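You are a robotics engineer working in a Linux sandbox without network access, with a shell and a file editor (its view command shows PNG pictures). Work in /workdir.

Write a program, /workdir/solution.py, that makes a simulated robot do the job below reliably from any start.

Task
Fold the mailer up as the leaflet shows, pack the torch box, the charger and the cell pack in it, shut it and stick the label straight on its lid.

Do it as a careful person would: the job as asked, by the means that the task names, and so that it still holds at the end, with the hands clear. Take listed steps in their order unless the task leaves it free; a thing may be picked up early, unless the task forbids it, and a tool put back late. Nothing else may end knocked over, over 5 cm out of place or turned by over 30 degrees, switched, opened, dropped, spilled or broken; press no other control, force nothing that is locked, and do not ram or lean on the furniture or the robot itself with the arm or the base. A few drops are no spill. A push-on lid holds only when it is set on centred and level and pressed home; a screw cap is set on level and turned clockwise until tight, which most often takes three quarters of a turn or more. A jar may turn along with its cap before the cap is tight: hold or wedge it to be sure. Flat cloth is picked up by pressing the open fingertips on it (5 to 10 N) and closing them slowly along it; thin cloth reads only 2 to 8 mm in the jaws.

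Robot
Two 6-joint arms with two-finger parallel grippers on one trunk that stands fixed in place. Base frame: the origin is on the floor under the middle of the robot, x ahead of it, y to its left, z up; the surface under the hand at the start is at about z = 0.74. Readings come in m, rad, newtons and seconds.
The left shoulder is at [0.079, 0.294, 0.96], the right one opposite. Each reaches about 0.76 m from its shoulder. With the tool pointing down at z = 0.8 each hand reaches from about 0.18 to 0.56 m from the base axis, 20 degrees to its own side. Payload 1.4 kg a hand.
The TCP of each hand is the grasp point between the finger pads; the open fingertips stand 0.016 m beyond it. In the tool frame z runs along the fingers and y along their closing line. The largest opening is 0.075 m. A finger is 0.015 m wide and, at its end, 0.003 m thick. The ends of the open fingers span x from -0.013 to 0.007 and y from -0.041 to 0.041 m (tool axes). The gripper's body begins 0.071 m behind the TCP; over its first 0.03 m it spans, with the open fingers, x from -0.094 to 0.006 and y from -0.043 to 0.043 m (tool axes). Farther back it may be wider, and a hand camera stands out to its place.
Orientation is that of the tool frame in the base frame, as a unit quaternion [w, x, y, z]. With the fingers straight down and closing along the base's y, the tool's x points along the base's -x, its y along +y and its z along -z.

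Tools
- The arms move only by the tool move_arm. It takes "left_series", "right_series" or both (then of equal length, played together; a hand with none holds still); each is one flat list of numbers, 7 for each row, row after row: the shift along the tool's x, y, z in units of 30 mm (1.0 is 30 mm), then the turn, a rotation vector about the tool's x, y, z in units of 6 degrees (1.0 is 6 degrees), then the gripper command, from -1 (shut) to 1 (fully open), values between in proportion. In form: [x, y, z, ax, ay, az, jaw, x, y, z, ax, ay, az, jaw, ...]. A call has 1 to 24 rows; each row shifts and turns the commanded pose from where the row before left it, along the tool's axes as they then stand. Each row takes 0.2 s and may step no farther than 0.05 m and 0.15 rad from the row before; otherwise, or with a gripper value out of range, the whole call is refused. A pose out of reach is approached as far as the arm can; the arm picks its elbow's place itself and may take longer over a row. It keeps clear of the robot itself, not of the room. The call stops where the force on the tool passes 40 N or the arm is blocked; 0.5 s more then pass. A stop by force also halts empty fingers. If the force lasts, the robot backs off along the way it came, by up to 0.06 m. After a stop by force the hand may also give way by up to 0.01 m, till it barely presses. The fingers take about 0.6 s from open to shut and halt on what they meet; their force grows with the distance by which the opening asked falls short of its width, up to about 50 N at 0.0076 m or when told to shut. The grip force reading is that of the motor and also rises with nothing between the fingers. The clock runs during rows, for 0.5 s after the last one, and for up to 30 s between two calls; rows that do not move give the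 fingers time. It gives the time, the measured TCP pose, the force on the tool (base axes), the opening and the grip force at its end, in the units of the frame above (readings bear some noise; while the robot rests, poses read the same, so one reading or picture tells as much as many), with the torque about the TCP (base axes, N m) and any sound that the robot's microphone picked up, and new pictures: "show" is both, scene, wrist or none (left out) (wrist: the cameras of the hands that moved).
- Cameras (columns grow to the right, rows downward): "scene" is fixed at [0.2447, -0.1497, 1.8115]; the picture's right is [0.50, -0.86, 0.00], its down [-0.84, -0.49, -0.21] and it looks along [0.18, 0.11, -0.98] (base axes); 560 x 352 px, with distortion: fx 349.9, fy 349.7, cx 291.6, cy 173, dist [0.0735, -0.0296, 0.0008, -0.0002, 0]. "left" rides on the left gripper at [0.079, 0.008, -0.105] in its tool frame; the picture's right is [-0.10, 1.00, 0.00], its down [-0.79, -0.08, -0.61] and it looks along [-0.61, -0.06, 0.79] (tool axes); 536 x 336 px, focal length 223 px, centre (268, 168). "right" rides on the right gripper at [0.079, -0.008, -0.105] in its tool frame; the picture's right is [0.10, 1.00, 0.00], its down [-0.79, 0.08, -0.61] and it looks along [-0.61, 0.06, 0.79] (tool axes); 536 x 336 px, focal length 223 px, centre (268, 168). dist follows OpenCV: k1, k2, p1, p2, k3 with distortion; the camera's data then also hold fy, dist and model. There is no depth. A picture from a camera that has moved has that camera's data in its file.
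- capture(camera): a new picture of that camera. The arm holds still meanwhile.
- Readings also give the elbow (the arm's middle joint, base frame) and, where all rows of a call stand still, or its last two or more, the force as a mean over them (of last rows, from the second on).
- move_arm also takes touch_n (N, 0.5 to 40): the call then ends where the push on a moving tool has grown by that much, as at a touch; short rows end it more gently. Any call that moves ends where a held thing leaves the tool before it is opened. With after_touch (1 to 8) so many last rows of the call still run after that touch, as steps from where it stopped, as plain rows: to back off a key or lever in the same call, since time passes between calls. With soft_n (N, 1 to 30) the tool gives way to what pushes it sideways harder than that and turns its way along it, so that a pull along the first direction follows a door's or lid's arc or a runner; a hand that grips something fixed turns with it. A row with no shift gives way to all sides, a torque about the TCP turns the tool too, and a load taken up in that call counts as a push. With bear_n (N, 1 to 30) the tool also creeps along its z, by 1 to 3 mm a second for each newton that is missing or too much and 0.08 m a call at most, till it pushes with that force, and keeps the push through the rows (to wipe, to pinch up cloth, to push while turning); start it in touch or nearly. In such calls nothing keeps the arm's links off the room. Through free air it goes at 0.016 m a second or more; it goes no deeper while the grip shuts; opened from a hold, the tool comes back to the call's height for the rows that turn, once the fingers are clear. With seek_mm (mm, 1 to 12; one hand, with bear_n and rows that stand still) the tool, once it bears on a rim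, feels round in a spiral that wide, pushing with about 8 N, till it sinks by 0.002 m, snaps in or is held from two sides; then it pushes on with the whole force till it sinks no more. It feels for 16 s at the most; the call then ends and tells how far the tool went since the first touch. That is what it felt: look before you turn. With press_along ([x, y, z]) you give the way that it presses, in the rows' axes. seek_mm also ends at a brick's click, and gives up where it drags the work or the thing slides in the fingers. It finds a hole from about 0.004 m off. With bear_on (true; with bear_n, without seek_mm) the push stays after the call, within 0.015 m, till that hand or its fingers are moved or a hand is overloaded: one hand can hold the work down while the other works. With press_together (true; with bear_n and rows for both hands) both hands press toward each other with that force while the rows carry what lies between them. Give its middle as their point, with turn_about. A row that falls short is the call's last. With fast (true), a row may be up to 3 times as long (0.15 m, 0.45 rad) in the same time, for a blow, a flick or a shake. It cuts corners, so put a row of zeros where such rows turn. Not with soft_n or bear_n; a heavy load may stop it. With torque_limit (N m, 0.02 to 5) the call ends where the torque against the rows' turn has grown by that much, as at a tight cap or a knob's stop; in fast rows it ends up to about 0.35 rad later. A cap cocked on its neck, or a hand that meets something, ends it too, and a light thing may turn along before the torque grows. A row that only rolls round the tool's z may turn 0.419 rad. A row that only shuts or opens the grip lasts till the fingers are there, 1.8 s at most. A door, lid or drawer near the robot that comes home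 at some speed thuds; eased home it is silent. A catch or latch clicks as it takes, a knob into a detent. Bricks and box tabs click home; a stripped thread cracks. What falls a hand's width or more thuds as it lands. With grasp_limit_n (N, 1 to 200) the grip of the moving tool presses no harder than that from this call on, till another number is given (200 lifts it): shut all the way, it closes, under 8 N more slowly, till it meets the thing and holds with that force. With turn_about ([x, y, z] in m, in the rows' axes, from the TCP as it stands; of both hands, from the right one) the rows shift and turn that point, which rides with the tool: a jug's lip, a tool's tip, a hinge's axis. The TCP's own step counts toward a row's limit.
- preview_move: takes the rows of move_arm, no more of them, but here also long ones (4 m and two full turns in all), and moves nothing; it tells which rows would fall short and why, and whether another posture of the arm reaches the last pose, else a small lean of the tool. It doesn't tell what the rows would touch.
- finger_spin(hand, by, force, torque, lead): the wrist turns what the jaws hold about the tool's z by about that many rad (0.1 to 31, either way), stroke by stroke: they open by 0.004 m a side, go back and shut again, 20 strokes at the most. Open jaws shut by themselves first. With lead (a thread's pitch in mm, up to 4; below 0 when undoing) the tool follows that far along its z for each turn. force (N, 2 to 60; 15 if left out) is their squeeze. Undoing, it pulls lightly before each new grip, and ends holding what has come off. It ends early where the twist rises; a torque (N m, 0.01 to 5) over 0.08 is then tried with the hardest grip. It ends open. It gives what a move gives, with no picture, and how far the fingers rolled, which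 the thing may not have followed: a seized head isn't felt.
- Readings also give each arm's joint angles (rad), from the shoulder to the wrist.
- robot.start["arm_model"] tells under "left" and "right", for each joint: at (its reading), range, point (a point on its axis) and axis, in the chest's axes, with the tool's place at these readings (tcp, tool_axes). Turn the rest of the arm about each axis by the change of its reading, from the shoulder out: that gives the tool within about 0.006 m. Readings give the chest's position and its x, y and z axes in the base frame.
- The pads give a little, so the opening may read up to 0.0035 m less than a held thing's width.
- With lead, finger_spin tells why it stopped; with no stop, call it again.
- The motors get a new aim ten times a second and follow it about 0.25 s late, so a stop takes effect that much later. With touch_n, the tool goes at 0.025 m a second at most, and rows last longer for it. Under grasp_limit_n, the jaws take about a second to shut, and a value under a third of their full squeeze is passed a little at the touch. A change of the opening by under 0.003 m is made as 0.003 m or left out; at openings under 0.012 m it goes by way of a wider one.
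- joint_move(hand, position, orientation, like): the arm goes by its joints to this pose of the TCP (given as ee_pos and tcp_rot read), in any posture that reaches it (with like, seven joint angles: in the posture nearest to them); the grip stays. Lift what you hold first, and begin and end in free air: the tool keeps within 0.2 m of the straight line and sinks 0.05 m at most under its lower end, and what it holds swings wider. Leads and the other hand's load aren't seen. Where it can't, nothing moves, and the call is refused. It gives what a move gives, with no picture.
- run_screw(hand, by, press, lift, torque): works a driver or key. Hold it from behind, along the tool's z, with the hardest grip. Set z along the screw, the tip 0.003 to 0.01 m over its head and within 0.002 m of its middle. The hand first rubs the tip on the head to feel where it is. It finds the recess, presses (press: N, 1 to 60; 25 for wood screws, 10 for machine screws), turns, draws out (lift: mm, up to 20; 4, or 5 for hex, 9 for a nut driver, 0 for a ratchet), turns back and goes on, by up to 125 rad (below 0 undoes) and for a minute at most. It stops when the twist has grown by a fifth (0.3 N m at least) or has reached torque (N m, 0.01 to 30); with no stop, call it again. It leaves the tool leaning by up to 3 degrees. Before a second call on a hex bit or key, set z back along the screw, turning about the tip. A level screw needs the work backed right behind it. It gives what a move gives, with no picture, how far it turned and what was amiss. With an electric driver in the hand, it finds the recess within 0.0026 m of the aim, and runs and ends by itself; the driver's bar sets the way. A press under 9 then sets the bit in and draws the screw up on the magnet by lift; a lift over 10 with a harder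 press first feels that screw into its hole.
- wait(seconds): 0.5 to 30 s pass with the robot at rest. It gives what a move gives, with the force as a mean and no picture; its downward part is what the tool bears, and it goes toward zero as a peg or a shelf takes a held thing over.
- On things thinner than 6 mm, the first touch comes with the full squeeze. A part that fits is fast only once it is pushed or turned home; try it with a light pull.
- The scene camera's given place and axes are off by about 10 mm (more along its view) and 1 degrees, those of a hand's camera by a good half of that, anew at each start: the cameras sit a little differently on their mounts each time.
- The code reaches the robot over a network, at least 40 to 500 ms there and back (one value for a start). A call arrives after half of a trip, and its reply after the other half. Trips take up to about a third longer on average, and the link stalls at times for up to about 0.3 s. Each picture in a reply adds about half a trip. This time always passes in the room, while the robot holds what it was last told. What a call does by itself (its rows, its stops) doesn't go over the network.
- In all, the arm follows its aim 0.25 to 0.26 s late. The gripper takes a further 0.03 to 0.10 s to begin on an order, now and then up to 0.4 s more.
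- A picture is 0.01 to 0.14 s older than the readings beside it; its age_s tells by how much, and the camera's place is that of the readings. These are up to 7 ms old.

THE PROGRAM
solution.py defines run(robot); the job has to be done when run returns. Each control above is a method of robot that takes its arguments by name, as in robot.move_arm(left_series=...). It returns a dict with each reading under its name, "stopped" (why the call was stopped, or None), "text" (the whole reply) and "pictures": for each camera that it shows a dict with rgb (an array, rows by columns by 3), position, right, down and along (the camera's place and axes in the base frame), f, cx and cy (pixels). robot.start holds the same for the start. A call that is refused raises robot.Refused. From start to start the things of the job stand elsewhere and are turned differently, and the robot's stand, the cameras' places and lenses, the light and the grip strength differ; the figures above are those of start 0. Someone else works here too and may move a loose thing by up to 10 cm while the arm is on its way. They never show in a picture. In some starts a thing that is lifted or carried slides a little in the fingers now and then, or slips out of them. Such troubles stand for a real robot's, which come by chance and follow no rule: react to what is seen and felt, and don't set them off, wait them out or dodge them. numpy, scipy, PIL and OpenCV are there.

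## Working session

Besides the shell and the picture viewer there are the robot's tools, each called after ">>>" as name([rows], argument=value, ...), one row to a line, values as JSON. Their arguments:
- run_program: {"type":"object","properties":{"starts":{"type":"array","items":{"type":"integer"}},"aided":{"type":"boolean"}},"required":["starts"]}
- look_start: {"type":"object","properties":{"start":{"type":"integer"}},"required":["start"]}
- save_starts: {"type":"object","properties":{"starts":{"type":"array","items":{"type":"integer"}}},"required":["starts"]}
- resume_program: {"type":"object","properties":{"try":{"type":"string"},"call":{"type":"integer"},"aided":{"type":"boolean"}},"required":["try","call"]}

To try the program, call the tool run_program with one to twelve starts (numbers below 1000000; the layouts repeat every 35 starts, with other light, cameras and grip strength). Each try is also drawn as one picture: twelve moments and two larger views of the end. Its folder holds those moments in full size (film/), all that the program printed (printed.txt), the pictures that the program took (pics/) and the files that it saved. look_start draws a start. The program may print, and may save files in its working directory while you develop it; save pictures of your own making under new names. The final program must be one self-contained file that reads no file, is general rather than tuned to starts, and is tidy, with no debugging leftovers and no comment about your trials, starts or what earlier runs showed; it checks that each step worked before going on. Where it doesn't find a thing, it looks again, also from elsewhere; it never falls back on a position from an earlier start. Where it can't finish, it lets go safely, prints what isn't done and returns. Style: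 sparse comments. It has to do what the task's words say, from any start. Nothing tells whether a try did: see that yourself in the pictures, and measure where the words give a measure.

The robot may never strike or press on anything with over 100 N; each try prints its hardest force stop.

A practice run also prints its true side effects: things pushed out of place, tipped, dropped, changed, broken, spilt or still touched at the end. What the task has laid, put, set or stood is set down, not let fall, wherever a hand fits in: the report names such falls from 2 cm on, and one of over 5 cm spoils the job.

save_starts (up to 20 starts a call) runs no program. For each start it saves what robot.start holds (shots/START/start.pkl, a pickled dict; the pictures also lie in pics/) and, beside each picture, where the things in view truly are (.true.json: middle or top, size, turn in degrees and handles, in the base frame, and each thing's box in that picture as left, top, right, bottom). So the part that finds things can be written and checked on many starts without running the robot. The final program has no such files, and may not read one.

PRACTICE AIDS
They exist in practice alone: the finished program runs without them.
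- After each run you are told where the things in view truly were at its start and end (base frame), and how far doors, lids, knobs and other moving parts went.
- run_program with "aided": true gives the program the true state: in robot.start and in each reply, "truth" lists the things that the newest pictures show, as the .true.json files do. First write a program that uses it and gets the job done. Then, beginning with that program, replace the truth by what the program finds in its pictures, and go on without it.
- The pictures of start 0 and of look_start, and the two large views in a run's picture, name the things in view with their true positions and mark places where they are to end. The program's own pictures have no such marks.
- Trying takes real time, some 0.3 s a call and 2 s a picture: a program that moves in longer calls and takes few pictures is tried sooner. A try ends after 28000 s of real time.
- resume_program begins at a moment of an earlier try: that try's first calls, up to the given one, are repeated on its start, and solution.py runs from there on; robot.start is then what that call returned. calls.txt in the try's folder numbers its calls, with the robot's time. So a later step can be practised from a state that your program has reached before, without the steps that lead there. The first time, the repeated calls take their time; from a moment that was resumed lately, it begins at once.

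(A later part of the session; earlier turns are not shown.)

```bash
cd /workdir && cat lib.py world.py
```

```text
import numpy as np
import cv2
from scipy.spatial.transform import Rotation as Rot
from scipy.optimize import least_squares, minimize

HANDS = L, R = 'left', 'right'
SIDE = {'left': 1, 'right': -1}
OTHER = {'left': 'right', 'right': 'left'}
TABLE = 0.74
TIP, PALM = np.array([0.003, 0, 0.016]), np.array([0.003, 0, -0.071])
DOWN = np.diag([-1., 1., -1.])
EX, EY, EZ = np.eye(3)
rad, deg = np.radians, np.degrees
norm = np.linalg.norm
cv2.setNumThreads(1)


def vec(*a):
    return np.array(a, float)


def unit(v):
    return np.asarray(v, float) / norm(v)


def rot(v):
    return cv2.Rodrigues(np.asarray(v, float))[0]


def rotvec(R):
    return Rot.from_matrix(R).as_rotvec()


def frame(p, R=np.eye(3)):
    T = np.eye(4)
    T[:3, :3], T[:3, 3] = R, p
    return T


def inv(T):
    return frame(-T[:3, :3].T @ T[:3, 3], T[:3, :3].T)


def apply(T, pts):
    return np.asarray(pts, float) @ T[:3, :3].T + T[:3, 3]


def blend(A, B, s):
    return frame(A[:3, 3] + s * (B[:3, 3] - A[:3, 3]), A[:3, :3] @ rot(s * rotvec(A[:3, :3].T @ B[:3, :3])))


def about(point, turn):
    R = rot(turn)
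    return frame(point - R @ point, R)


def twist(x):
    return frame(x[:3], rot(x[3:6]))


def flat(x, y, yaw, z=TABLE):
    return frame([x, y, z], rot(EZ * yaw))


def heading(T):
    return np.arctan2(T[1, 0], T[0, 0])


def spread(A, B):
    """How far a hand's corners lie apart in two poses."""
    corners = vec([0, 0, 0.016], [-0.09, 0, -0.08], [0.09, 0, -0.12])
    return norm(apply(A, corners) - apply(B, corners), axis=1).max()


def wrap(a):
    return (a + np.pi) % (2 * np.pi) - np.pi


def ori(back, lean_back=0, lean_side=0):
    """Fingers down with their slanted side toward `back`, then swung toward it and to its left (degrees)."""
    return rot(EZ * rad(back)) @ rot(EX * rad(lean_side)) @ rot(-EY * rad(lean_back)) @ DOWN


# Arm geometry; joints are (azimuth, shoulder, elbow, wrist pitch, wrist yaw, roll).
UPPER, FORE, FORE_TILT, WRIST = 0.264, np.hypot(0.245, 0.06), np.arctan2(0.06, 0.245), 0.074
HAND = vec(0.044, 0, 0.1663)
TOOL0 = vec([0, 0, 1], [0, 1, 0], [-1, 0, 0])
Q_LO = vec(-2.5, -1.535, 0.30, -1.535, -1.535, -2.059)
Q_HI = vec(2.5, 2.059, 3.054, 1.535, 1.535, 2.059)


def shoulder(hand):
    return vec(0.06, 0.3 * SIDE[hand], 0.96)


def links(hand, q):
    """Elbow, wrist pitch point, wrist centre and tool frame."""
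    A = rot(EZ * q[0])
    a = q[1] + q[2] - np.pi / 2
    elbow = shoulder(hand) + A @ vec(0.02 + UPPER * np.sin(q[1]), 0, UPPER * np.cos(q[1]))
    pitch = elbow + A @ vec(np.cos(a - FORE_TILT), 0, -np.sin(a - FORE_TILT)) * FORE
    R = A @ rot(EY * (a + q[3]))
    centre = pitch + R[:, 0] * WRIST
    R = R @ rot(EZ * q[4]) @ rot(EX * q[5]) @ TOOL0
    return elbow, pitch, centre, frame(centre + R @ HAND, R)


def fk(hand, q):
    return links(hand, q)[3]


def ik(hand, T):
    """Joint angles and their least margin to a limit (below 0: out of reach)."""
    R = T[:3, :3]
    w = T[:3, 3] - R @ HAND - shoulder(hand)
    az = np.arctan2(w[1], w[0])
    M = rot(-EZ * az) @ R @ TOOL0.T
    yaw = np.arcsin(np.clip(M[1, 0], -1, 1))
    pitch = np.arctan2(-M[2, 0], M[0, 0])
    roll = np.arctan2(-M[1, 2], M[1, 1])
    x = np.hypot(w[0], w[1]) - 0.02 - WRIST * np.cos(pitch)
    z = w[2] + WRIST * np.sin(pitch)
    d = np.hypot(x, z)
    c = (d * d - UPPER ** 2 - FORE ** 2) / (2 * UPPER * FORE)
    bend = np.arccos(np.clip(c, -1, 1))
    q1 = np.arctan2(x, z) - np.arctan2(FORE * np.sin(bend), UPPER + FORE * np.cos(bend))
    q2 = bend + FORE_TILT
    q = vec(az, q1, q2, wrap(pitch - (q1 + q2 - np.pi / 2)), yaw, roll)
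    margin = min((q - Q_LO).min(), (Q_HI - q).min())
    return q, min(margin, 6 * (UPPER + FORE - d))


def mounting(hand, flaws):
    return frame(flaws[6:9]) @ about(shoulder(hand), flaws[9:12])


def bent(hand, T, change):
    """The pose T with the joints changed."""
    q = ik(hand, T)[0]
    return fk(hand, q + change) @ inv(fk(hand, q)) @ T


STIFF = vec(80, 80, 80, 10, 10, 10)


def forcing(hand, T, force, point):
    """The command under which the soft arm rests at T while `point` (tool frame) pushes with `force`."""
    q = ik(hand, T)[0]
    J = np.array([apply(fk(hand, q + d), point) - apply(fk(hand, q), point) for d in np.eye(6) * 1e-4]) / 1e-4
    return bent(hand, T, J @ force / STIFF)


# Balls (x, y, z, radius) that fill the hand and a shut finger, in the tool frame, and the wrist, about its centre.
HAND_BALLS = vec([-10, 32, -82, 15], [-10, 0, -84, 15], [-10, -32, -82, 15], [-86, 33, -80, 13], [-86, 0, -82, 13],
                 [-86, -33, -80, 13], [-48, 0, -98, 33], [-44, 0, -135, 35], [90, 0, -127, 15], [56, 0, -104, 14]) / 1000
FINGER_BALLS = vec([4, 2, 13, 3], [-9, 2, 13, 3], [1, 4, 0, 5], [-22, 4, 0, 4], [0, 6, -16, 7], [-19, 6, -16, 6],
                   [-37, 5, -16, 5], [-3, 9, -35, 9], [-28, 8, -35, 8], [-52, 7, -35, 7], [-6, 12, -58, 12],
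                   [-38, 11, -58, 11], [-70, 10, -58, 10]) / 1000
WRIST_BALLS = vec([0, 0, 13, 33], [0, 0, 45, 33], [4, 0, 76, 32], [-22, 0, 72, 32], [-71, 0, 7, 49]) / 1000


def placed(T, balls):
    return np.c_[apply(T, balls[:, :3]), balls[:, 3]]


def body(hand, T, jaw=0):
    """The balls that fill an arm."""
    q = ik(hand, T)[0]
    elbow, pitch, centre, _ = links(hand, q)
    W = frame(centre, rot(EZ * q[0]) @ rot(EY * (q[1] + q[2] + q[3] - np.pi / 2)))
    finger = FINGER_BALLS + [0, jaw / 2, 0, 0]
    fore = [[*(pitch + s * (elbow - pitch)), 0.035] for s in (0.25, 0.5, 0.75, 1)]
    return np.vstack([placed(T, np.vstack([finger, finger * [1, -1, 1, 1], HAND_BALLS])), placed(W, WRIST_BALLS), fore])


def gap(a, b):
    return (norm(a[..., None, :3] - b[:, :3], axis=-1) - a[..., 3:] - b[:, 3]).min(axis=(-2, -1))


def trunk_gap(T):
    """Room left between a hand and the robot's platform."""
    body, camera = apply(T, [[-0.044, 0, -0.075], [0.079, 0, -0.105]])
    return min(max(body[0] - 0.225, body[2] - 0.97, abs(body[1]) - 0.49), max(camera[0] - 0.2, camera[2] - 0.86),
               *(norm(camera - shoulder(h)) - 0.115 for h in HANDS))


class Stuck(Exception):
    pass


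class Slipped(Exception):
    pass


class Rig:
    """Leads the hands by their true poses; `flaws` are the joints' offsets and the shift of each arm's foot."""

    def __init__(self, robot):
        self.robot, self.clicks, self.stopped = robot, 0, ''
        self.note(robot.start)
        self.flaws = {h: np.zeros(12) for h in HANDS}
        self.cmd = {h: self.pose(h) for h in HANDS}
        self.jaw = {h: self.width(h) for h in HANDS}

    def note(self, reply):
        self.last, self.pictures = reply, dict(reply.get('pictures') or {})
        self.clicks += sum(line.count('click') for line in reply['text'].splitlines() if 'heard' in line)
        return reply

    def wait(self, seconds):
        return self.note(self.robot.wait(seconds=seconds))

    def reading(self, hand):
        w, x, y, z = self.last[hand + '_tcp_rot']
        return frame(self.last[hand + '_ee_pos'], Rot.from_quat([x, y, z, w]).as_matrix())

    def truly(self, hand, T):
        return mounting(hand, self.flaws[hand]) @ bent(hand, T, self.flaws[hand][:6])

    def as_read(self, hand, T):
        return bent(hand, inv(mounting(hand, self.flaws[hand])) @ T, -self.flaws[hand][:6])

    def pose(self, hand):
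        return self.truly(hand, self.reading(hand))

    def reach(self, hand, T):
        T = self.as_read(hand, T)
        return min(trunk_gap(T), ik(hand, T)[1] / 5)

    def width(self, hand):
        return self.last[hand + '_width']

    def force(self, hand):
        return np.array(self.last[hand + '_ft_force'])

    def play(self, paths, tries=2, **options):
        """paths: hand -> equally long lists of (pose, opening)."""
        n = len(next(iter(paths.values())))
        size = int(np.ceil(n / np.ceil(n / 24)))
        pressing = {h: self.cmd[h] for h in HANDS if h not in paths and spread(self.cmd[h], self.pose(h)) > 0.015}
        for i in range(0, n, size):
            call = dict(options)
            for hand, path in paths.items():
                rows, T = [], self.as_read(hand, self.cmd[hand])
                for U, jaw in path[i:i + size]:
                    D = inv(T) @ self.as_read(hand, U)
                    shift, turn = D[:3, 3], rotvec(D[:3, :3])
                    step = np.r_[shift, turn] / max(1, norm(shift) / 0.049, norm(turn) / 0.149)
                    rows += [*(step[:3] / 0.03), *(deg(step[3:]) / 6), np.clip(jaw / 0.0375 - 1, -1, 1)]
                    T = T @ twist(step)
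                call[hand + '_series'] = [float(v) for v in rows]
                self.cmd[hand], self.jaw[hand] = U, jaw
            stopped = self.stopped = self.note(self.robot.move_arm(**call))['stopped'] or ''
            if stopped:
                self.cmd = {h: self.pose(h) for h in HANDS}
                if pressing:
                    self.move(**pressing)
                self.stopped = stopped
                break
            if 'short by' in self.last['text']:
                off = sum(np.array([spread(T, self.pose(h)) for T, _ in path[i:i + size]]) for h, path in paths.items())
                done = i + len(off) - int(np.argmin(off[::-1]))
                for hand, path in paths.items():
                    self.cmd[hand], self.jaw[hand] = path[done - 1]
                if done < n and tries:
                    self.play({h: path[done:] for h, path in paths.items()}, tries - 1, **options)
                break

    def move(self, step=0.03, turn=0.12, rest=0, left=None, right=None, **options):
        """Straight legs through waypoints, each a pose or (pose, opening); two hands keep in step."""
        ways = {h: w if isinstance(w, list) else [w] for h, w in (('left', left), ('right', right)) if w is not None}
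        now = {h: (self.cmd[h], self.jaw[h]) for h in ways}
        paths = {h: [] for h in ways}
        for k in range(max(map(len, ways.values()))):
            goal, n = {}, 1
            for h, w in ways.items():
                g = w[min(k, len(w) - 1)]
                goal[h] = g if isinstance(g, tuple) else (g, now[h][1])
                D = inv(now[h][0]) @ goal[h][0]
                n = max(n, int(np.ceil(max(norm(D[:3, 3]) / step, norm(rotvec(D[:3, :3])) / turn))))
            for h in ways:
                paths[h] += [(blend(now[h][0], goal[h][0], (i + 1) / n), goal[h][1]) for i in range(n)]
            now = goal
        for h in ways:
            paths[h] += [now[h]] * rest
        self.play(paths, **options)

    def go(self, hand, way, **options):
        self.move(**{hand: way}, **options)

    def insist(self, **move):
        """A move that is taken up again when it ends because card has shifted between the fingers."""
        for _ in range(3):
            self.move(**move)
            if 'held' not in self.stopped:
                return


SIZE = {'torch box': (0.04, 0.072, 0.026), 'charger': (0.032, 0.08, 0.022), 'cell pack': (0.036, 0.052, 0.024),
        'feeder': (0.12, 0.142, 0.078), 'leaflet': (0.4, 2, 0.3)}
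ITEMS = ('torch box', 'charger', 'cell pack')


def aside(hand, z=0.95):
    return frame([0.31, 0.36 * SIDE[hand], z], DOWN)


class Room(Rig):
    """Knows where things are, and leads the arms round them."""

    def __init__(self, robot):
        super().__init__(robot)
        self.M, self.angle, self.things, self.level, self.wall = None, {}, {}, TABLE + 0.085, -0.5
        self.load, self.girth = {h: np.zeros((0, 4)) for h in HANDS}, {h: 0 for h in HANDS}

    def arm(self, hand, T, jaw):
        return np.vstack([placed(T, self.load[hand]), body(hand, T, jaw)])

    def room(self, hand, poses, jaw):
        """For each pose, the least room between the arm and anything else."""
        balls = np.array([self.arm(hand, T, jaw) for T in poses])
        mate = OTHER[hand]
        gaps = [gap(balls, self.arm(mate, self.pose(mate), self.jaw[mate])), *((balls[..., 1:3] - balls[..., 3:]).min(1) - [self.wall, self.level]).T]
        if self.M is not None:
            gaps.append(card_gap(balls[:, :-3], self.M, self.angle).min(axis=(1, 2)))
        gaps += [block_gap(balls, P, SIZE[name]).min(-1) for name, P in self.things.items()]
        return np.min(gaps, axis=0)

    def route(self, hand, goal, jaw, margin):
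        """By how much the best way to the goal misses the margin, and its poses."""
        start = self.cmd[hand]
        ends = self.room(hand, [start, goal], jaw)
        slack = min(0.004, self.reach(hand, goal), self.reach(hand, start))

        def lay(stops):
            q = [ik(hand, T)[0] for T in stops]
            path = []
            for a, b, T in zip(q, q[1:], stops[1:]):
                n = int(np.abs(b - a).max() / 0.09) + 1
                path += [fk(hand, a + (b - a) * i / n) for i in range(1, n)] + [T]
            return path

        def shortfall(path):
            away = np.array([[spread(T, E) for T in path] for E in (start, goal)])
            need = np.minimum(margin, (ends[:, None] + 0.2 * away).min(0) - 0.003)
            return max(0, (need - self.room(hand, path, jaw)).max(), 3 * (slack - min(self.reach(hand, T) for T in path)))

        def steps_off(E, room):
            lifts = [vec(-x, y * SIDE[hand], z) for x in (0, 0.05) for y in (0, 0.08, 0.16) for z in (0, 0.05, 0.11)][1:]
            offers = [frame(d) @ E for d in lifts] + [E @ frame(-EZ * 0.07)]
            return [[]] + [[T] for T in offers if self.reach(hand, T) > 0.005 and self.room(hand, [T], jaw)[0] > min(margin, room + 0.008)]

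        direct = lay([start, goal])
        best = (shortfall(direct), direct)
        if best[0] > 0:
            leave, come = steps_off(start, ends[0]), steps_off(goal, ends[1])
            between = [[], [aside(hand, 0.88)], [aside(hand, 0.96)]]
            ways = [[start, *a, *m, *b, goal] for a in leave for b in come for m in between]
            q = {id(T): ik(hand, T)[0] for way in leave + come + between + [[start, goal]] for T in way}
            ways.sort(key=lambda way: sum(norm((q[id(a)] - q[id(b)]) * [2, 2, 2, 1, 1, 0.5]) for a, b in zip(way, way[1:])))
            for way in ways[1:10] + ways[10::max(1, len(ways) // 50)]:
                path = lay(way)
                best = min(best, (shortfall(path), path), key=lambda b: b[0])
                if best[0] == 0:
                    break
        return best

    def check_load(self, hand):
        if self.girth[hand] and self.width(hand) < self.girth[hand] - 0.012:
            raise Slipped

    def travel_both(self, left, right):
        """Each is a pose and an opening."""
        if gap(body(L, *left), body(R, self.pose(R))) < 0.07:
            self.travel(R, aside(R), exact=False)
        self.travel(L, *left)
        self.travel(R, *right)

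    def travel(self, hand, goal, jaw=None, exact=True):
        """Through free air to the goal; there the command is matched to the pose again."""
        jaw = self.jaw[hand] if jaw is None else jaw
        for margin in (0.025, 0.045, 0.07):
            miss, path = self.route(hand, goal, max(jaw, self.jaw[hand]), margin)
            if miss > 0.002: self.say('ROUTE', hand, miss)  #d
            self.go(hand, [(T, jaw) for T in path], step=0.04, turn=0.14, rest=1, tries=1)
            self.check_load(hand)
            if not self.stopped and spread(self.pose(hand), goal) < 0.04:
                break
            self.cmd[hand] = self.pose(hand)
        else:
            raise Stuck(f'the {hand} arm cannot get through')
        if exact and spread(self.pose(hand), goal) > 0.002:
            self.cmd[hand] = self.pose(hand)
            self.go(hand, goal, step=0.01, rest=1)
```

```bash
cd /workdir && cat hands.py sites.py
```

```text
FLIP_U, FLIP_Y = np.diag([-1., 1, 1]), np.diag([1., -1, 1])
NOTHING = np.zeros((0, 4))


def raised(T, height):
    return frame(EZ * height) @ T


def grasps(leans, sides=(0,), backs=(90, -90)):
    """The tool's frames on an item that it takes."""
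    turns = [ori(back, lean, side) for side in sides for lean in leans for back in backs]
    return [frame(vec(0, 0, 0.005) - R @ TIP + R[:, 0] * [1, 1, 0] * 0.004, R) for R in turns]


def span(name, G):
    return SIZE[name][int(abs(G[1, 1]) > 0.7)]


class Hands(Eyes):
    """Moves that are told in the mailer's frame, and the handling of the items."""

    def pushing(self, hand, T, force, point=TIP):
        """The command that pushes from T with `force`, or with as much of it as is within reach."""
        for share in (1, 0.9, 0.8, 0.7, 0.6, 0.4):
            command = forcing(hand, T, share * force, point)
            if self.reach(hand, command) > 0.002:
                break
        return command

    def at(self, hand, u, v, z, turn, finger=0, push=(0, 0, 0), point=None):
        """Command for a fingertip at (u, v, z) mm that pushes with `push`; given for the left hand, mirrored for the right."""
        p, R, tip, push = vec(u, v, z) / 1000, ori(*turn), TIP + EY * finger / 1000, vec(*push)
        if hand == 'right':
            p, R, tip, push = FLIP_U @ p, FLIP_U @ R @ FLIP_Y, FLIP_Y @ tip, FLIP_U @ push
        T = self.M @ frame(p - R @ tip, R)
        return self.pushing(hand, T, self.M[:3, :3] @ push, tip if point is None else point) if push.any() else T

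    def tip(self, hand, finger=0):
        return apply(inv(self.M) @ self.pose(hand), TIP + EY * finger / 1000 * SIDE[hand]) * 1000 * [SIDE[hand], 1, 1]

    def settle(self, hand, T, tries=2):
        """Corrects the command until the measured pose is T."""
        for _ in range(tries):
            if spread(self.pose(hand), T) > 0.0025:
                self.go(hand, self.cmd[hand] @ inv(self.pose(hand)) @ T, step=0.01)

    def fits(self, hand, poses, jaw, skip=None):
        """The least margin of some poses, to the arm's reach and to the things on the table."""
        reach = min(self.reach(hand, T) for T in poses)
        if reach < 0:
            return reach
        balls = np.vstack([body(hand, T, jaw) for T in poses])
        gaps = [block_gap(balls, P, SIZE[name]).min() for name, P in self.things.items() if name != skip]
        return min(reach, (balls[:, 1] - balls[:, 3]).min() - self.wall, *gaps)

    def best_grasp(self, name, places, offers, hands=HANDS):
        """The margin, hand and grasp that suit an item at all these places."""
        best = (-9, None, None)
        for k, G in enumerate(offers):
            for hand in hands:
                margin = min(self.fits(hand, [raised(P @ G, h) for P in places for h in (0, 0.04)], span(name, G) + 0.025, name), 0.025)
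                margin *= 1 - 0.006 * k - max(0, -places[0][1, 3] * SIDE[hand])
                best = max(best, (margin, hand, G), key=lambda b: b[0])
        return best

    def still_there(self, hand, name):
        """Looks at a thing from close by; true if it lies about where it was seen."""
        before = self.things[name]
        self.record('hover', [hand], name=name)  #d
        P = self.spot(name, [hand], 0.14)
        P = self.spot(name, ['scene'], 0.14) if P is None else P
        if P is None:
            self.mirages.append((name, before[:2, 3]))
            self.stand_off(hand)
            self.find(name)
            return False
        self.things[name] = P if P[:3, 0] @ before[:3, 0] > 0 else P @ flat(0, 0, np.pi, 0)
        self.say('hover', name, P, self.off(name, P))  #d
        return spread(self.things[name], before) < 0.04

    def hover(self, hand, name, T, jaw):
        self.travel(hand, raised(T @ frame(-EZ * 0.05), 0.02), jaw)
        return self.still_there(hand, name)

    def pick(self, hand, name, G):
        """Takes an item; gives the tool's frame on it, or None."""
        size = SIZE[name]
        self.stand_off(OTHER[hand])
        if not self.hover(hand, name, self.things[name] @ G, span(name, G) + 0.028):
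            return None
        P = self.things[name]
        self.go(hand, raised(P @ G, 0.03), step=0.015, rest=1)
        again = self.spot(name, [hand], 0.14)
        self.record('hover', [hand], name=name)  #d
        if again is not None and norm(again[:2, 3] - P[:2, 3]) > 0.02:
            self.things[name] = again
            return None
        self.settle(hand, raised(P @ G, 0.03), 1)
        self.go(hand, raised(self.cmd[hand], -0.029), step=0.008, rest=1)
        self.go(hand, (self.cmd[hand], 0), rest=6, grasp_limit_n=12)
        self.say('pick', name, apply(inv(P) @ self.pose(hand), TIP) * 1000, self.width(hand))  #d
        if not self.holds(hand, span(name, G)):
            self.go(hand, [(self.cmd[hand], 0.075)] * 3 + [raised(self.cmd[hand], 0.06)])
            return None
        held = inv(P) @ self.pose(hand)
        tip, across = apply(held, TIP), np.round(G[:3, 1])
        held = frame(-across * (tip @ across)) @ about(tip, np.cross(held[:3, 1], across)) @ held
        self.taken = name, self.things.pop(name), held
        self.girth[hand] = span(name, G)
        self.load[hand] = placed(inv(held), vec(*[[0, y * (size[1] - size[0]) / 2, size[2] / 2, size[0] / 2] for y in (-1, 0, 1)]))
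        return held

    def holds(self, hand, width, give=0.008):
        return -give < self.width(hand) - width < 0.004

    def release(self, hand, name, P, rise):
        self.check_load(hand)
        self.go(hand, (self.cmd[hand], self.girth[hand] + 0.01), rest=3)
        self.load[hand], self.girth[hand], self.things[name] = NOTHING, 0, P
        self.go(hand, raised(self.cmd[hand], rise), step=0.02)

    def lift(self, hand):
        self.go(hand, raised(self.cmd[hand], 0.035), step=0.015)
        self.check_load(hand)

    def set_down(self, hand, name, P, held):
        self.travel(hand, raised(P @ held, 0.035))
        self.go(hand, raised(P @ held, -0.002), step=0.007, rest=1)
        self.release(hand, name, P, 0.05)

    def lose(self, hand, name):
        """An item has slipped out; it lies somewhere under the hand."""
        T = self.pose(hand)
        self.say('SLIPPED', name, hand, self.true_place(name))  #d
        self.record('slipped', CAMERAS, name=name)  #d
        self.load[hand], self.girth[hand], self.things[name] = NOTHING, 0, flat(*T[:2, 3], heading(T) + np.pi / 2)
        self.go(hand, (raised(T, 0.04), 0.04), step=0.02)

    def drag(self, name):
        """Draws an item that is out of reach toward the robot with a fingertip."""
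        P = self.things[name]
        hand = 'left' if P[1, 3] > 0 else 'right'
        inward = unit((shoulder(hand) - P[:3, 3]) * [1, 1, 0])
        offers = [ori(deg(np.arctan2(-inward[1], -inward[0])), lean) for lean in (20, 30, 40, 50, 60)]

        def on(R, way=0, z=0):
            return frame(self.things[name][:3, 3] + inward * (way + 0.005) + EZ * (SIZE[name][2] + z) - R @ TIP, R)
        R = max(offers, key=lambda R: min(self.fits(hand, [on(R), on(R, 0, 0.04)], 0, name), 0.025))
        way = np.clip(norm((shoulder(hand) - P[:3, 3])[:2]) - 0.44, 0.05, 0.15)
        if self.hover(hand, name, on(R), 0.06):
            self.go(hand, [(on(R, 0, 0.03), 0), on(R, 0, 0.012)], step=0.012)
            self.go(hand, [on(R)] + [forcing(hand, on(R, s), -EZ * 4 + inward * 2 * (s > 0), TIP) for s in (0, way)], step=0.008)
            self.go(hand, raised(self.pose(hand), 0.06), step=0.015)
            self.things[name] = frame(inward * way) @ self.things[name]

    def parking(self, name, keep_out):
        """The nearest free place from which an item can be packed; None if it lies at such a place."""
        P, size = self.things[name], vec(*SIZE[name])
        bare = self.bare.copy()
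        for item in ITEMS:
            if item in self.things:
                bare |= block_gap(np.dstack([PLAN, np.full(PLAN.shape, [TABLE, 0.02])]), self.things[item], SIZE[item]) < 0
        bare = cv2.morphologyEx(np.uint8(bare), cv2.MORPH_CLOSE, np.ones((3, 3)))
        space = cv2.distanceTransform(bare, cv2.DIST_L2, 3) * PLAN_STEP
        offers = [(0, P)]
        for x, y in PLAN[::4, ::4][space[::4, ::4] > 0.055]:
            if max(self.foot - 0.46, 0.27) < x < 0.56 and self.wall + 0.1 < y < 0.62 and y * P[1, 3] > 0:
                away = np.arctan2(y - 0.3 * np.sign(y), x - 0.06) - np.pi / 2
                offers += [(0.05 + norm([x, y] - P[:2, 3]) + 0.05 * abs(turn), flat(x, y, away + turn)) for turn in (0, -0.6, 0.6)]
        others = np.vstack([keep_out] + [placed(Q, vec(*[[0, y, 0.02, 0.035] for y in (-0.025, 0.025)]))
                                         for item, Q in self.things.items() if item in ITEMS and item != name])
        best = (-1, P)
        for _, Q in sorted(offers, key=lambda o: o[0]):
            near = others[norm(others[:, :2] - Q[:2, 3], axis=1) < 0.15]
            margin = min([*block_gap(near, Q, size), 0.02])
            if margin > best[0]:
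                margin = min(margin, self.best_grasp(name, [Q], grasps([35, 30]), ['left' if Q[1, 3] > 0 else 'right'])[0])
                best = max(best, (margin + 0.011 * (Q is P), Q), key=lambda b: b[0])
            if best[0] > 0.0175:
                break
        self.say('parking', name, best[0], best[1])  #d
        return None if best[1] is P else best[1]

    def park(self, name, keep_out):
        """Sets an item where it is out of the way and well to take."""
        for _ in range(8):
            Q = self.parking(name, keep_out)
            if Q is None:
                return
            P, offers = self.things[name], grasps((20, 35, 5, -10, 50), (0, 10, -10), (90, -90, 0, 180)[:4 if SIZE[name][1] < 0.06 else 2])
            margin, hand, G, Q = max(((*self.best_grasp(name, [P, end], offers), end) for end in (Q, Q @ flat(0, 0, np.pi, 0))), key=lambda b: b[0])
            self.say('grasp', hand, margin)  #d
            if margin < 0.004 and norm((P[:3, 3] - shoulder('left' if P[1, 3] > 0 else 'right'))[:2]) > 0.48:
                self.drag(name)
            else:
                held = self.pick(hand, name, G)
                if held is not None:
                    try:
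                        self.lift(hand)
                        self.set_down(hand, name, Q, held)
                    except Slipped:
                        self.lose(hand, name)
            self.stand_off(hand)
            self.find(name)
        raise Stuck(f'the {name} could not be set aside')


WALLS = {'F': 90, 'B': 42}
# Pairs of notches that cage the flat blank between two fingertips: each tip's place (mm) and its way out.
NOTCHES = [[(s * u, v, s * 0.7, 0.7), (-s * 156.5, -68, -s * 0.7, -0.7)] for u, v in ((156.5, 68), (87.5, 245)) for s in (1, -1)]
NOTCHES.append([(s * 104, 127.8, s * 1.5, 0.55) for s in (1, -1)])
HOLD_FRONT, HOLD_SIDE = [(-62, -61, 36, (0, 27, 0)), (-100, -61, 110, (0, 27, 0))], [(-95, -8, 25, (90, 32, 0))]
HOLD_EARS = [(-95, 30, 85, (90, 53, 0)), (-95, 50, 100, (90, 0, 0)), (-130, -6, -32, (90, 42, 7))]
AT_EARS = [(-194, 92, 35, (58, 21, -63)), (-178, 94, 15, (59, 20, -63)), (-134, 65, 30, (37, 47, -61)), (-128, -80, 42, (0, 32, 10)), (-128, -80, 92, (0, 32, 10))]
AT_SIDE = [(-153, -90, -65, (86, 25, 11)), (-265, 16, 14, (90, 25, -58)), (-190, 16, 22, (90, 25, -62)),
           (-75, 24, -8, (90, 46, 0)), (-95, 24, 90, (90, 50, 0))]
AT_WINGS = [(-80, 20, 146, (102, 30, 0)), (-149, 62, 189, (0, 30, 0)), (-146, 54, 135, (0, 57, 0)), (-97, -34, 36, (90, 46, 0)), (-37, 0, 110, (90, 35, 0))]
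AT_LID = [(-37, 62, 239, (0, 47, 0)), (-19, 104, 176, (6, 51, 80)), (6, 60, 234, (0, 59, -8)), (40, 34, 90, (90, 5, -28))]
# Each stage: where the mailer would best lie, its hinges, and the left and right hands' most telling poses.
STAGES = {
    'flat': ((0.38, 0.05), {}, [(-175, 92, 53, (90, -8, -42)), (-190, 92, 10, (90, -8, -42)), (-59, -41, 57, (90, 0, -68)),
                                (-30, 160, 190, (90, 42, 0)), (-175, 196, 10, (90, 20, -55))],
             [(-63, -78, -47, (0, -6, 25)), (-25, 25, 30, (90, 22, -15)), (-90, -55, 190, (0, 27, 34))]),
    'left ears': ((0.39, 0.03), WALLS, AT_EARS + HOLD_FRONT, HOLD_FRONT + [(-62, -42, 28, (0, 27, -35))]),
    'right ears': ((0.39, 0.05), WALLS, HOLD_FRONT, AT_EARS),
    'left side': ((0.45, 0.05), {**WALLS, 'B': 90}, AT_SIDE + HOLD_FRONT, HOLD_EARS),
    'right side': ((0.45, 0.08), {**WALLS, 'B': 90, 'Lo': 90, 'Lt': 90, 'Li': 90}, HOLD_SIDE, AT_SIDE),
    'packing': ((0.42, 0.01), {**WALLS, 'B': 90, **{s + p: 90 for s in 'LR' for p in 'oti'}},
                AT_WINGS + AT_LID, AT_WINGS + [(-45, 70, 35, (90, 4, -38)), (-10, -62, 120, (0, 10, 68))])}


def card_balls(M, angles):
    """Small balls all over the card."""
    out = []
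    for T, corners in zip(frames(M, angles), CORNERS):
        low, high = corners.min(0), corners.max(0)
        us, vs = (np.linspace(low[k], high[k], int((high[k] - low[k]) / 0.025) + 2) for k in (0, 1))
        out.append(apply(T, [[u, v, 0] for u in us for v in vs]))
    return np.pad(np.vstack(out), ((0, 0), (0, 1)))


def least(cost, starts, steps):
    runs = [minimize(cost, x, method='Nelder-Mead', options=dict(initial_simplex=np.vstack([x, x + np.diag(steps)]), maxfev=90)) for x in starts]
    return min(runs, key=lambda run: run.fun).x


class Sites(Hands):
    """Plans where the mailer lies at each stage, and gets it there."""

    def crowding(self, card, arms=NOTHING):
        """How badly the card and the arms come up against what cannot be moved."""
        balls = np.vstack([card, arms])
        gaps = [block_gap(balls, self.things['feeder'], SIZE['feeder']).min() - 0.01, self.foot - (balls[:, 0] + balls[:, 3]).max() + 0.008,
                card[:, 0].min() - 0.16, (balls[:, 1] - balls[:, 3]).min() - self.wall]
        return sum(max(0, 0.02 - g) + 15 * max(0, 0.01 - g) for g in gaps)

    def site(self, stage, margin=lambda M: 1):
        """The best place for a stage, and the balls that the card and the arms fill there; `margin` is one more to be kept."""
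        home, angles, *specs = STAGES[stage]
        poses = [(hand, inv(self.M) @ self.at(hand, *spec)) for hand, some in zip(HANDS, specs) for spec in some]
        card = card_balls(np.eye(4), angles)

        def filled(M):
            return placed(M, card), np.vstack([body(hand, M @ T, 0.05) for hand, T in poses])

        def cost(p):
            M = flat(*p)
            reach = np.array([self.reach(hand, M @ T) for hand, T in poses] + [margin(M)])
            strain = np.maximum(0.022 - reach, 0).sum() + 5 * np.maximum(0.004 - reach, 0).sum()
            return strain + self.crowding(*filled(M)) + 0.4 * (((p - [*home, -np.pi / 2]) * [1.5, 1, 0.3]) ** 2).sum()
        grid = [vec(home[0] + x, y, rad(yaw)) for x in (0, -0.035) for y in np.arange(-0.06, 0.3, 0.04) for yaw in (-104, -90, -78)]
        p = least(cost, sorted(grid, key=cost)[:3], [0.015, 0.02, -0.08])
        self.say('site', stage, flat(*p), cost(p), min(self.reach(hand, flat(*p) @ T) for hand, T in poses), self.crowding(*filled(flat(*p))), margin(flat(*p)))  #d
        return flat(*p), np.vstack(filled(flat(*p)))

    def strokes(self, goal):
        """The flat blank's places on its way to the goal."""
        turn = wrap(heading(goal) - heading(self.M))
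        count, card, way = int(abs(turn) / 0.7) + 1, card_balls(np.eye(4), {}), [self.M]
        for k in range(1, count):
            def place(p):
                return flat(*p, heading(self.M) + turn * k / count) @ frame(-EY * 0.06)

            def cost(p):
                swept = [place(p), blend(way[-1], place(p), 0.5), blend(place(p), goal, 0.5 if k == count - 1 else 0)]
                return sum(self.crowding(placed(M, card)) for M in swept) + 0.4 * norm(p - [0.44, 0.06]) ** 2
            way.append(place(least(cost, [apply(way[-1], EY * 0.06)[:2]], [0.02, 0.03])))
        return way[1:] + [goal]

    def plan(self, last_margin):
        """Chooses the sites and clears the items out of them."""
        self.sites, keep_out = {}, []
        for stage in STAGES:
            self.sites[stage], balls = self.site(stage, last_margin) if stage == 'packing' else self.site(stage)
            keep_out.append(balls)
        way = [self.M] + self.strokes(self.sites['flat'])
        keep_out += [card_balls(blend(A, B, s), {}) for A, B in zip(way, way[1:]) for s in (0.25, 0.5, 0.75, 1)]
        self.keep_out = np.vstack(keep_out)
        for name in sorted(ITEMS, key=lambda name: self.things[name][0, 3]):
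            self.park(name, self.keep_out[self.keep_out[:, 2] - self.keep_out[:, 3] < TABLE + 0.05])

    def in_notch(self, M, notch, turn, z=0, out=0):
        u, v, du, dv = notch
        return frame(apply(M, vec(u + out * du, v + out * dv, z) / 1000) - turn @ TIP, turn)

    def caging(self, places, notches):
        """The margin with which the hands can follow two notches through some places, and each hand's notch and turn."""
        notches = sorted(notches, key=lambda notch: -apply(places[1], vec(*notch[:2], 0) / 1000)[1])
        plan, margins = {}, []
        for hand, notch in zip(HANDS, notches):
            x, y, _ = apply(places[1], vec(*notch[:2], 0) / 1000) - shoulder(hand)
            best = (-9, None)
            for k, (off, lean) in enumerate((off, lean) for off in (0, -45, 45, -90, 90) for lean in (20, 32, 44)):
                turn = ori(deg(np.arctan2(y, x)) + off * SIDE[hand], lean)
                if best[0] < 0.025 - 3e-4 * k:
                    poses = [self.in_notch(M, notch, turn, z) for M in places for z in (0, 50)]
                    best = max(best, (min(self.fits(hand, poses, 0), 0.025) - 3e-4 * k, turn), key=lambda b: b[0])
            plan[hand] = notch, best[1]
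            margins.append(best[0])
        margins += [gap(*(body(h, self.in_notch(M, *plan[h])) for h in HANDS)) - 0.03 for M in places]
        return min(margins), plan

    def stroke(self, goal):
        end, offers = self.strokes(goal)[0], []
        for share in (1, 0.7, 0.45, 0.25):
            places = [blend(self.M, end, share * s) for s in (0, 0.5, 1)]
            offers += [(*self.caging(places, notches), places[2]) for notches in NOTCHES]
            best = max(offers, key=lambda offer: offer[0] - 0.006 * (offer[1][L][0] in NOTCHES[-1]))
            if best[0] > 0.008:
                break
        self.say('stroke', share, best[0], best[2])  #d
        return best[1:]

    def shove(self, plan, end):
        """Leads the fingertips along the table in short steps; one that lags pushes harder, one that lifts bears down."""
        def lead(M):
            self.move(**{h: self.pushing(h, frame(apply(M, place[h]) - plan[h][1] @ TIP, plan[h][1]), M[:3, :3] @ push[h]) for h in HANDS}, step=0.008)
            return {h: apply(inv(M) @ self.pose(h), TIP) for h in HANDS}
        start, done = self.M, 0
        place = {h: vec(*plan[h][0][:2], 0) / 1000 for h in HANDS}
        push = {h: -2 * unit([*plan[h][0][2:], 0]) - 2 * EZ for h in HANDS}
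        place = lead(start)
        self.say('caged', *[place[h] * 1000 - [*plan[h][0][:2], 0] for h in HANDS])  #d
        ways = {h: apply(inv(start) @ blend(start, end, 0.1), place[h]) - place[h] for h in HANDS}
        count = int(10 * max(map(norm, ways.values())) / 0.016) + 1
        for h in HANDS:
            push[h] += 2 * ways[h] / (norm(ways[h]) + 0.001)
        worst = 0
        for _ in range(count + 8):
            done = min(done + (worst < 0.014), count)
            self.M = blend(start, end, done / count)
            lags = {h: place[h] - tip for h, tip in lead(self.M).items()}
            worst = max(norm(lag[:2]) for lag in lags.values())
            self.say('lag', done, count, *[a for h in HANDS for a in (lags[h] * 1000, push[h])])  #d
            if done == count and worst < 0.007 or self.stopped:
                break
            for h, lag in lags.items():
                along = push[h][:2] + 120 * lag[:2]
                down = -push[h][2] + (1 if lag[2] < -0.0018 else -0.5 * (norm(lag[:2]) > 0.01))
                push[h] = vec(*along / max(1, norm(along) / 9), -np.clip(down, 0.8, 5))

    def slide(self, goal):
        """Slides the flat blank toward the goal, between two fingertips that stand in notches of its outline."""
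        plan, end = self.stroke(goal)
        beside = lambda z: {h: self.in_notch(self.M, *plan[h], z, 9) for h in HANDS}
        self.travel_both(*[(T, 0) for T in beside(50).values()])
        if not self.unmoved():
            return
        self.move(**beside(14), step=0.02)
        self.move(**beside(-7), step=0.005)
        self.shove(plan, end)
        self.move(**{h: [raised(self.pose(h), z) for z in (0.002, 0.015, 0.09)] for h in HANDS}, step=0.02)
        if self.look(shift=12) < 0.5:
            for hand in HANDS:
                self.stand_off(hand)
            self.find_blank()
        self.say('slid', end, self.M)  #d

    def unmoved(self):
        """Whether the mailer still lies where the hands were sent to."""
        before = self.M
        self.look()
        return spread(before, self.M) < 0.015

    def approach(self, left=None, right=None):
        """Brings the hands up to the mailer, and anew if it was moved meanwhile."""
        for _ in range(4):
            for hand, goal in zip(HANDS, (left, right)):
                if goal:
                    self.travel(hand, *goal())
            if self.unmoved():
                return
        raise Stuck('the mailer does not stay in its place')
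```

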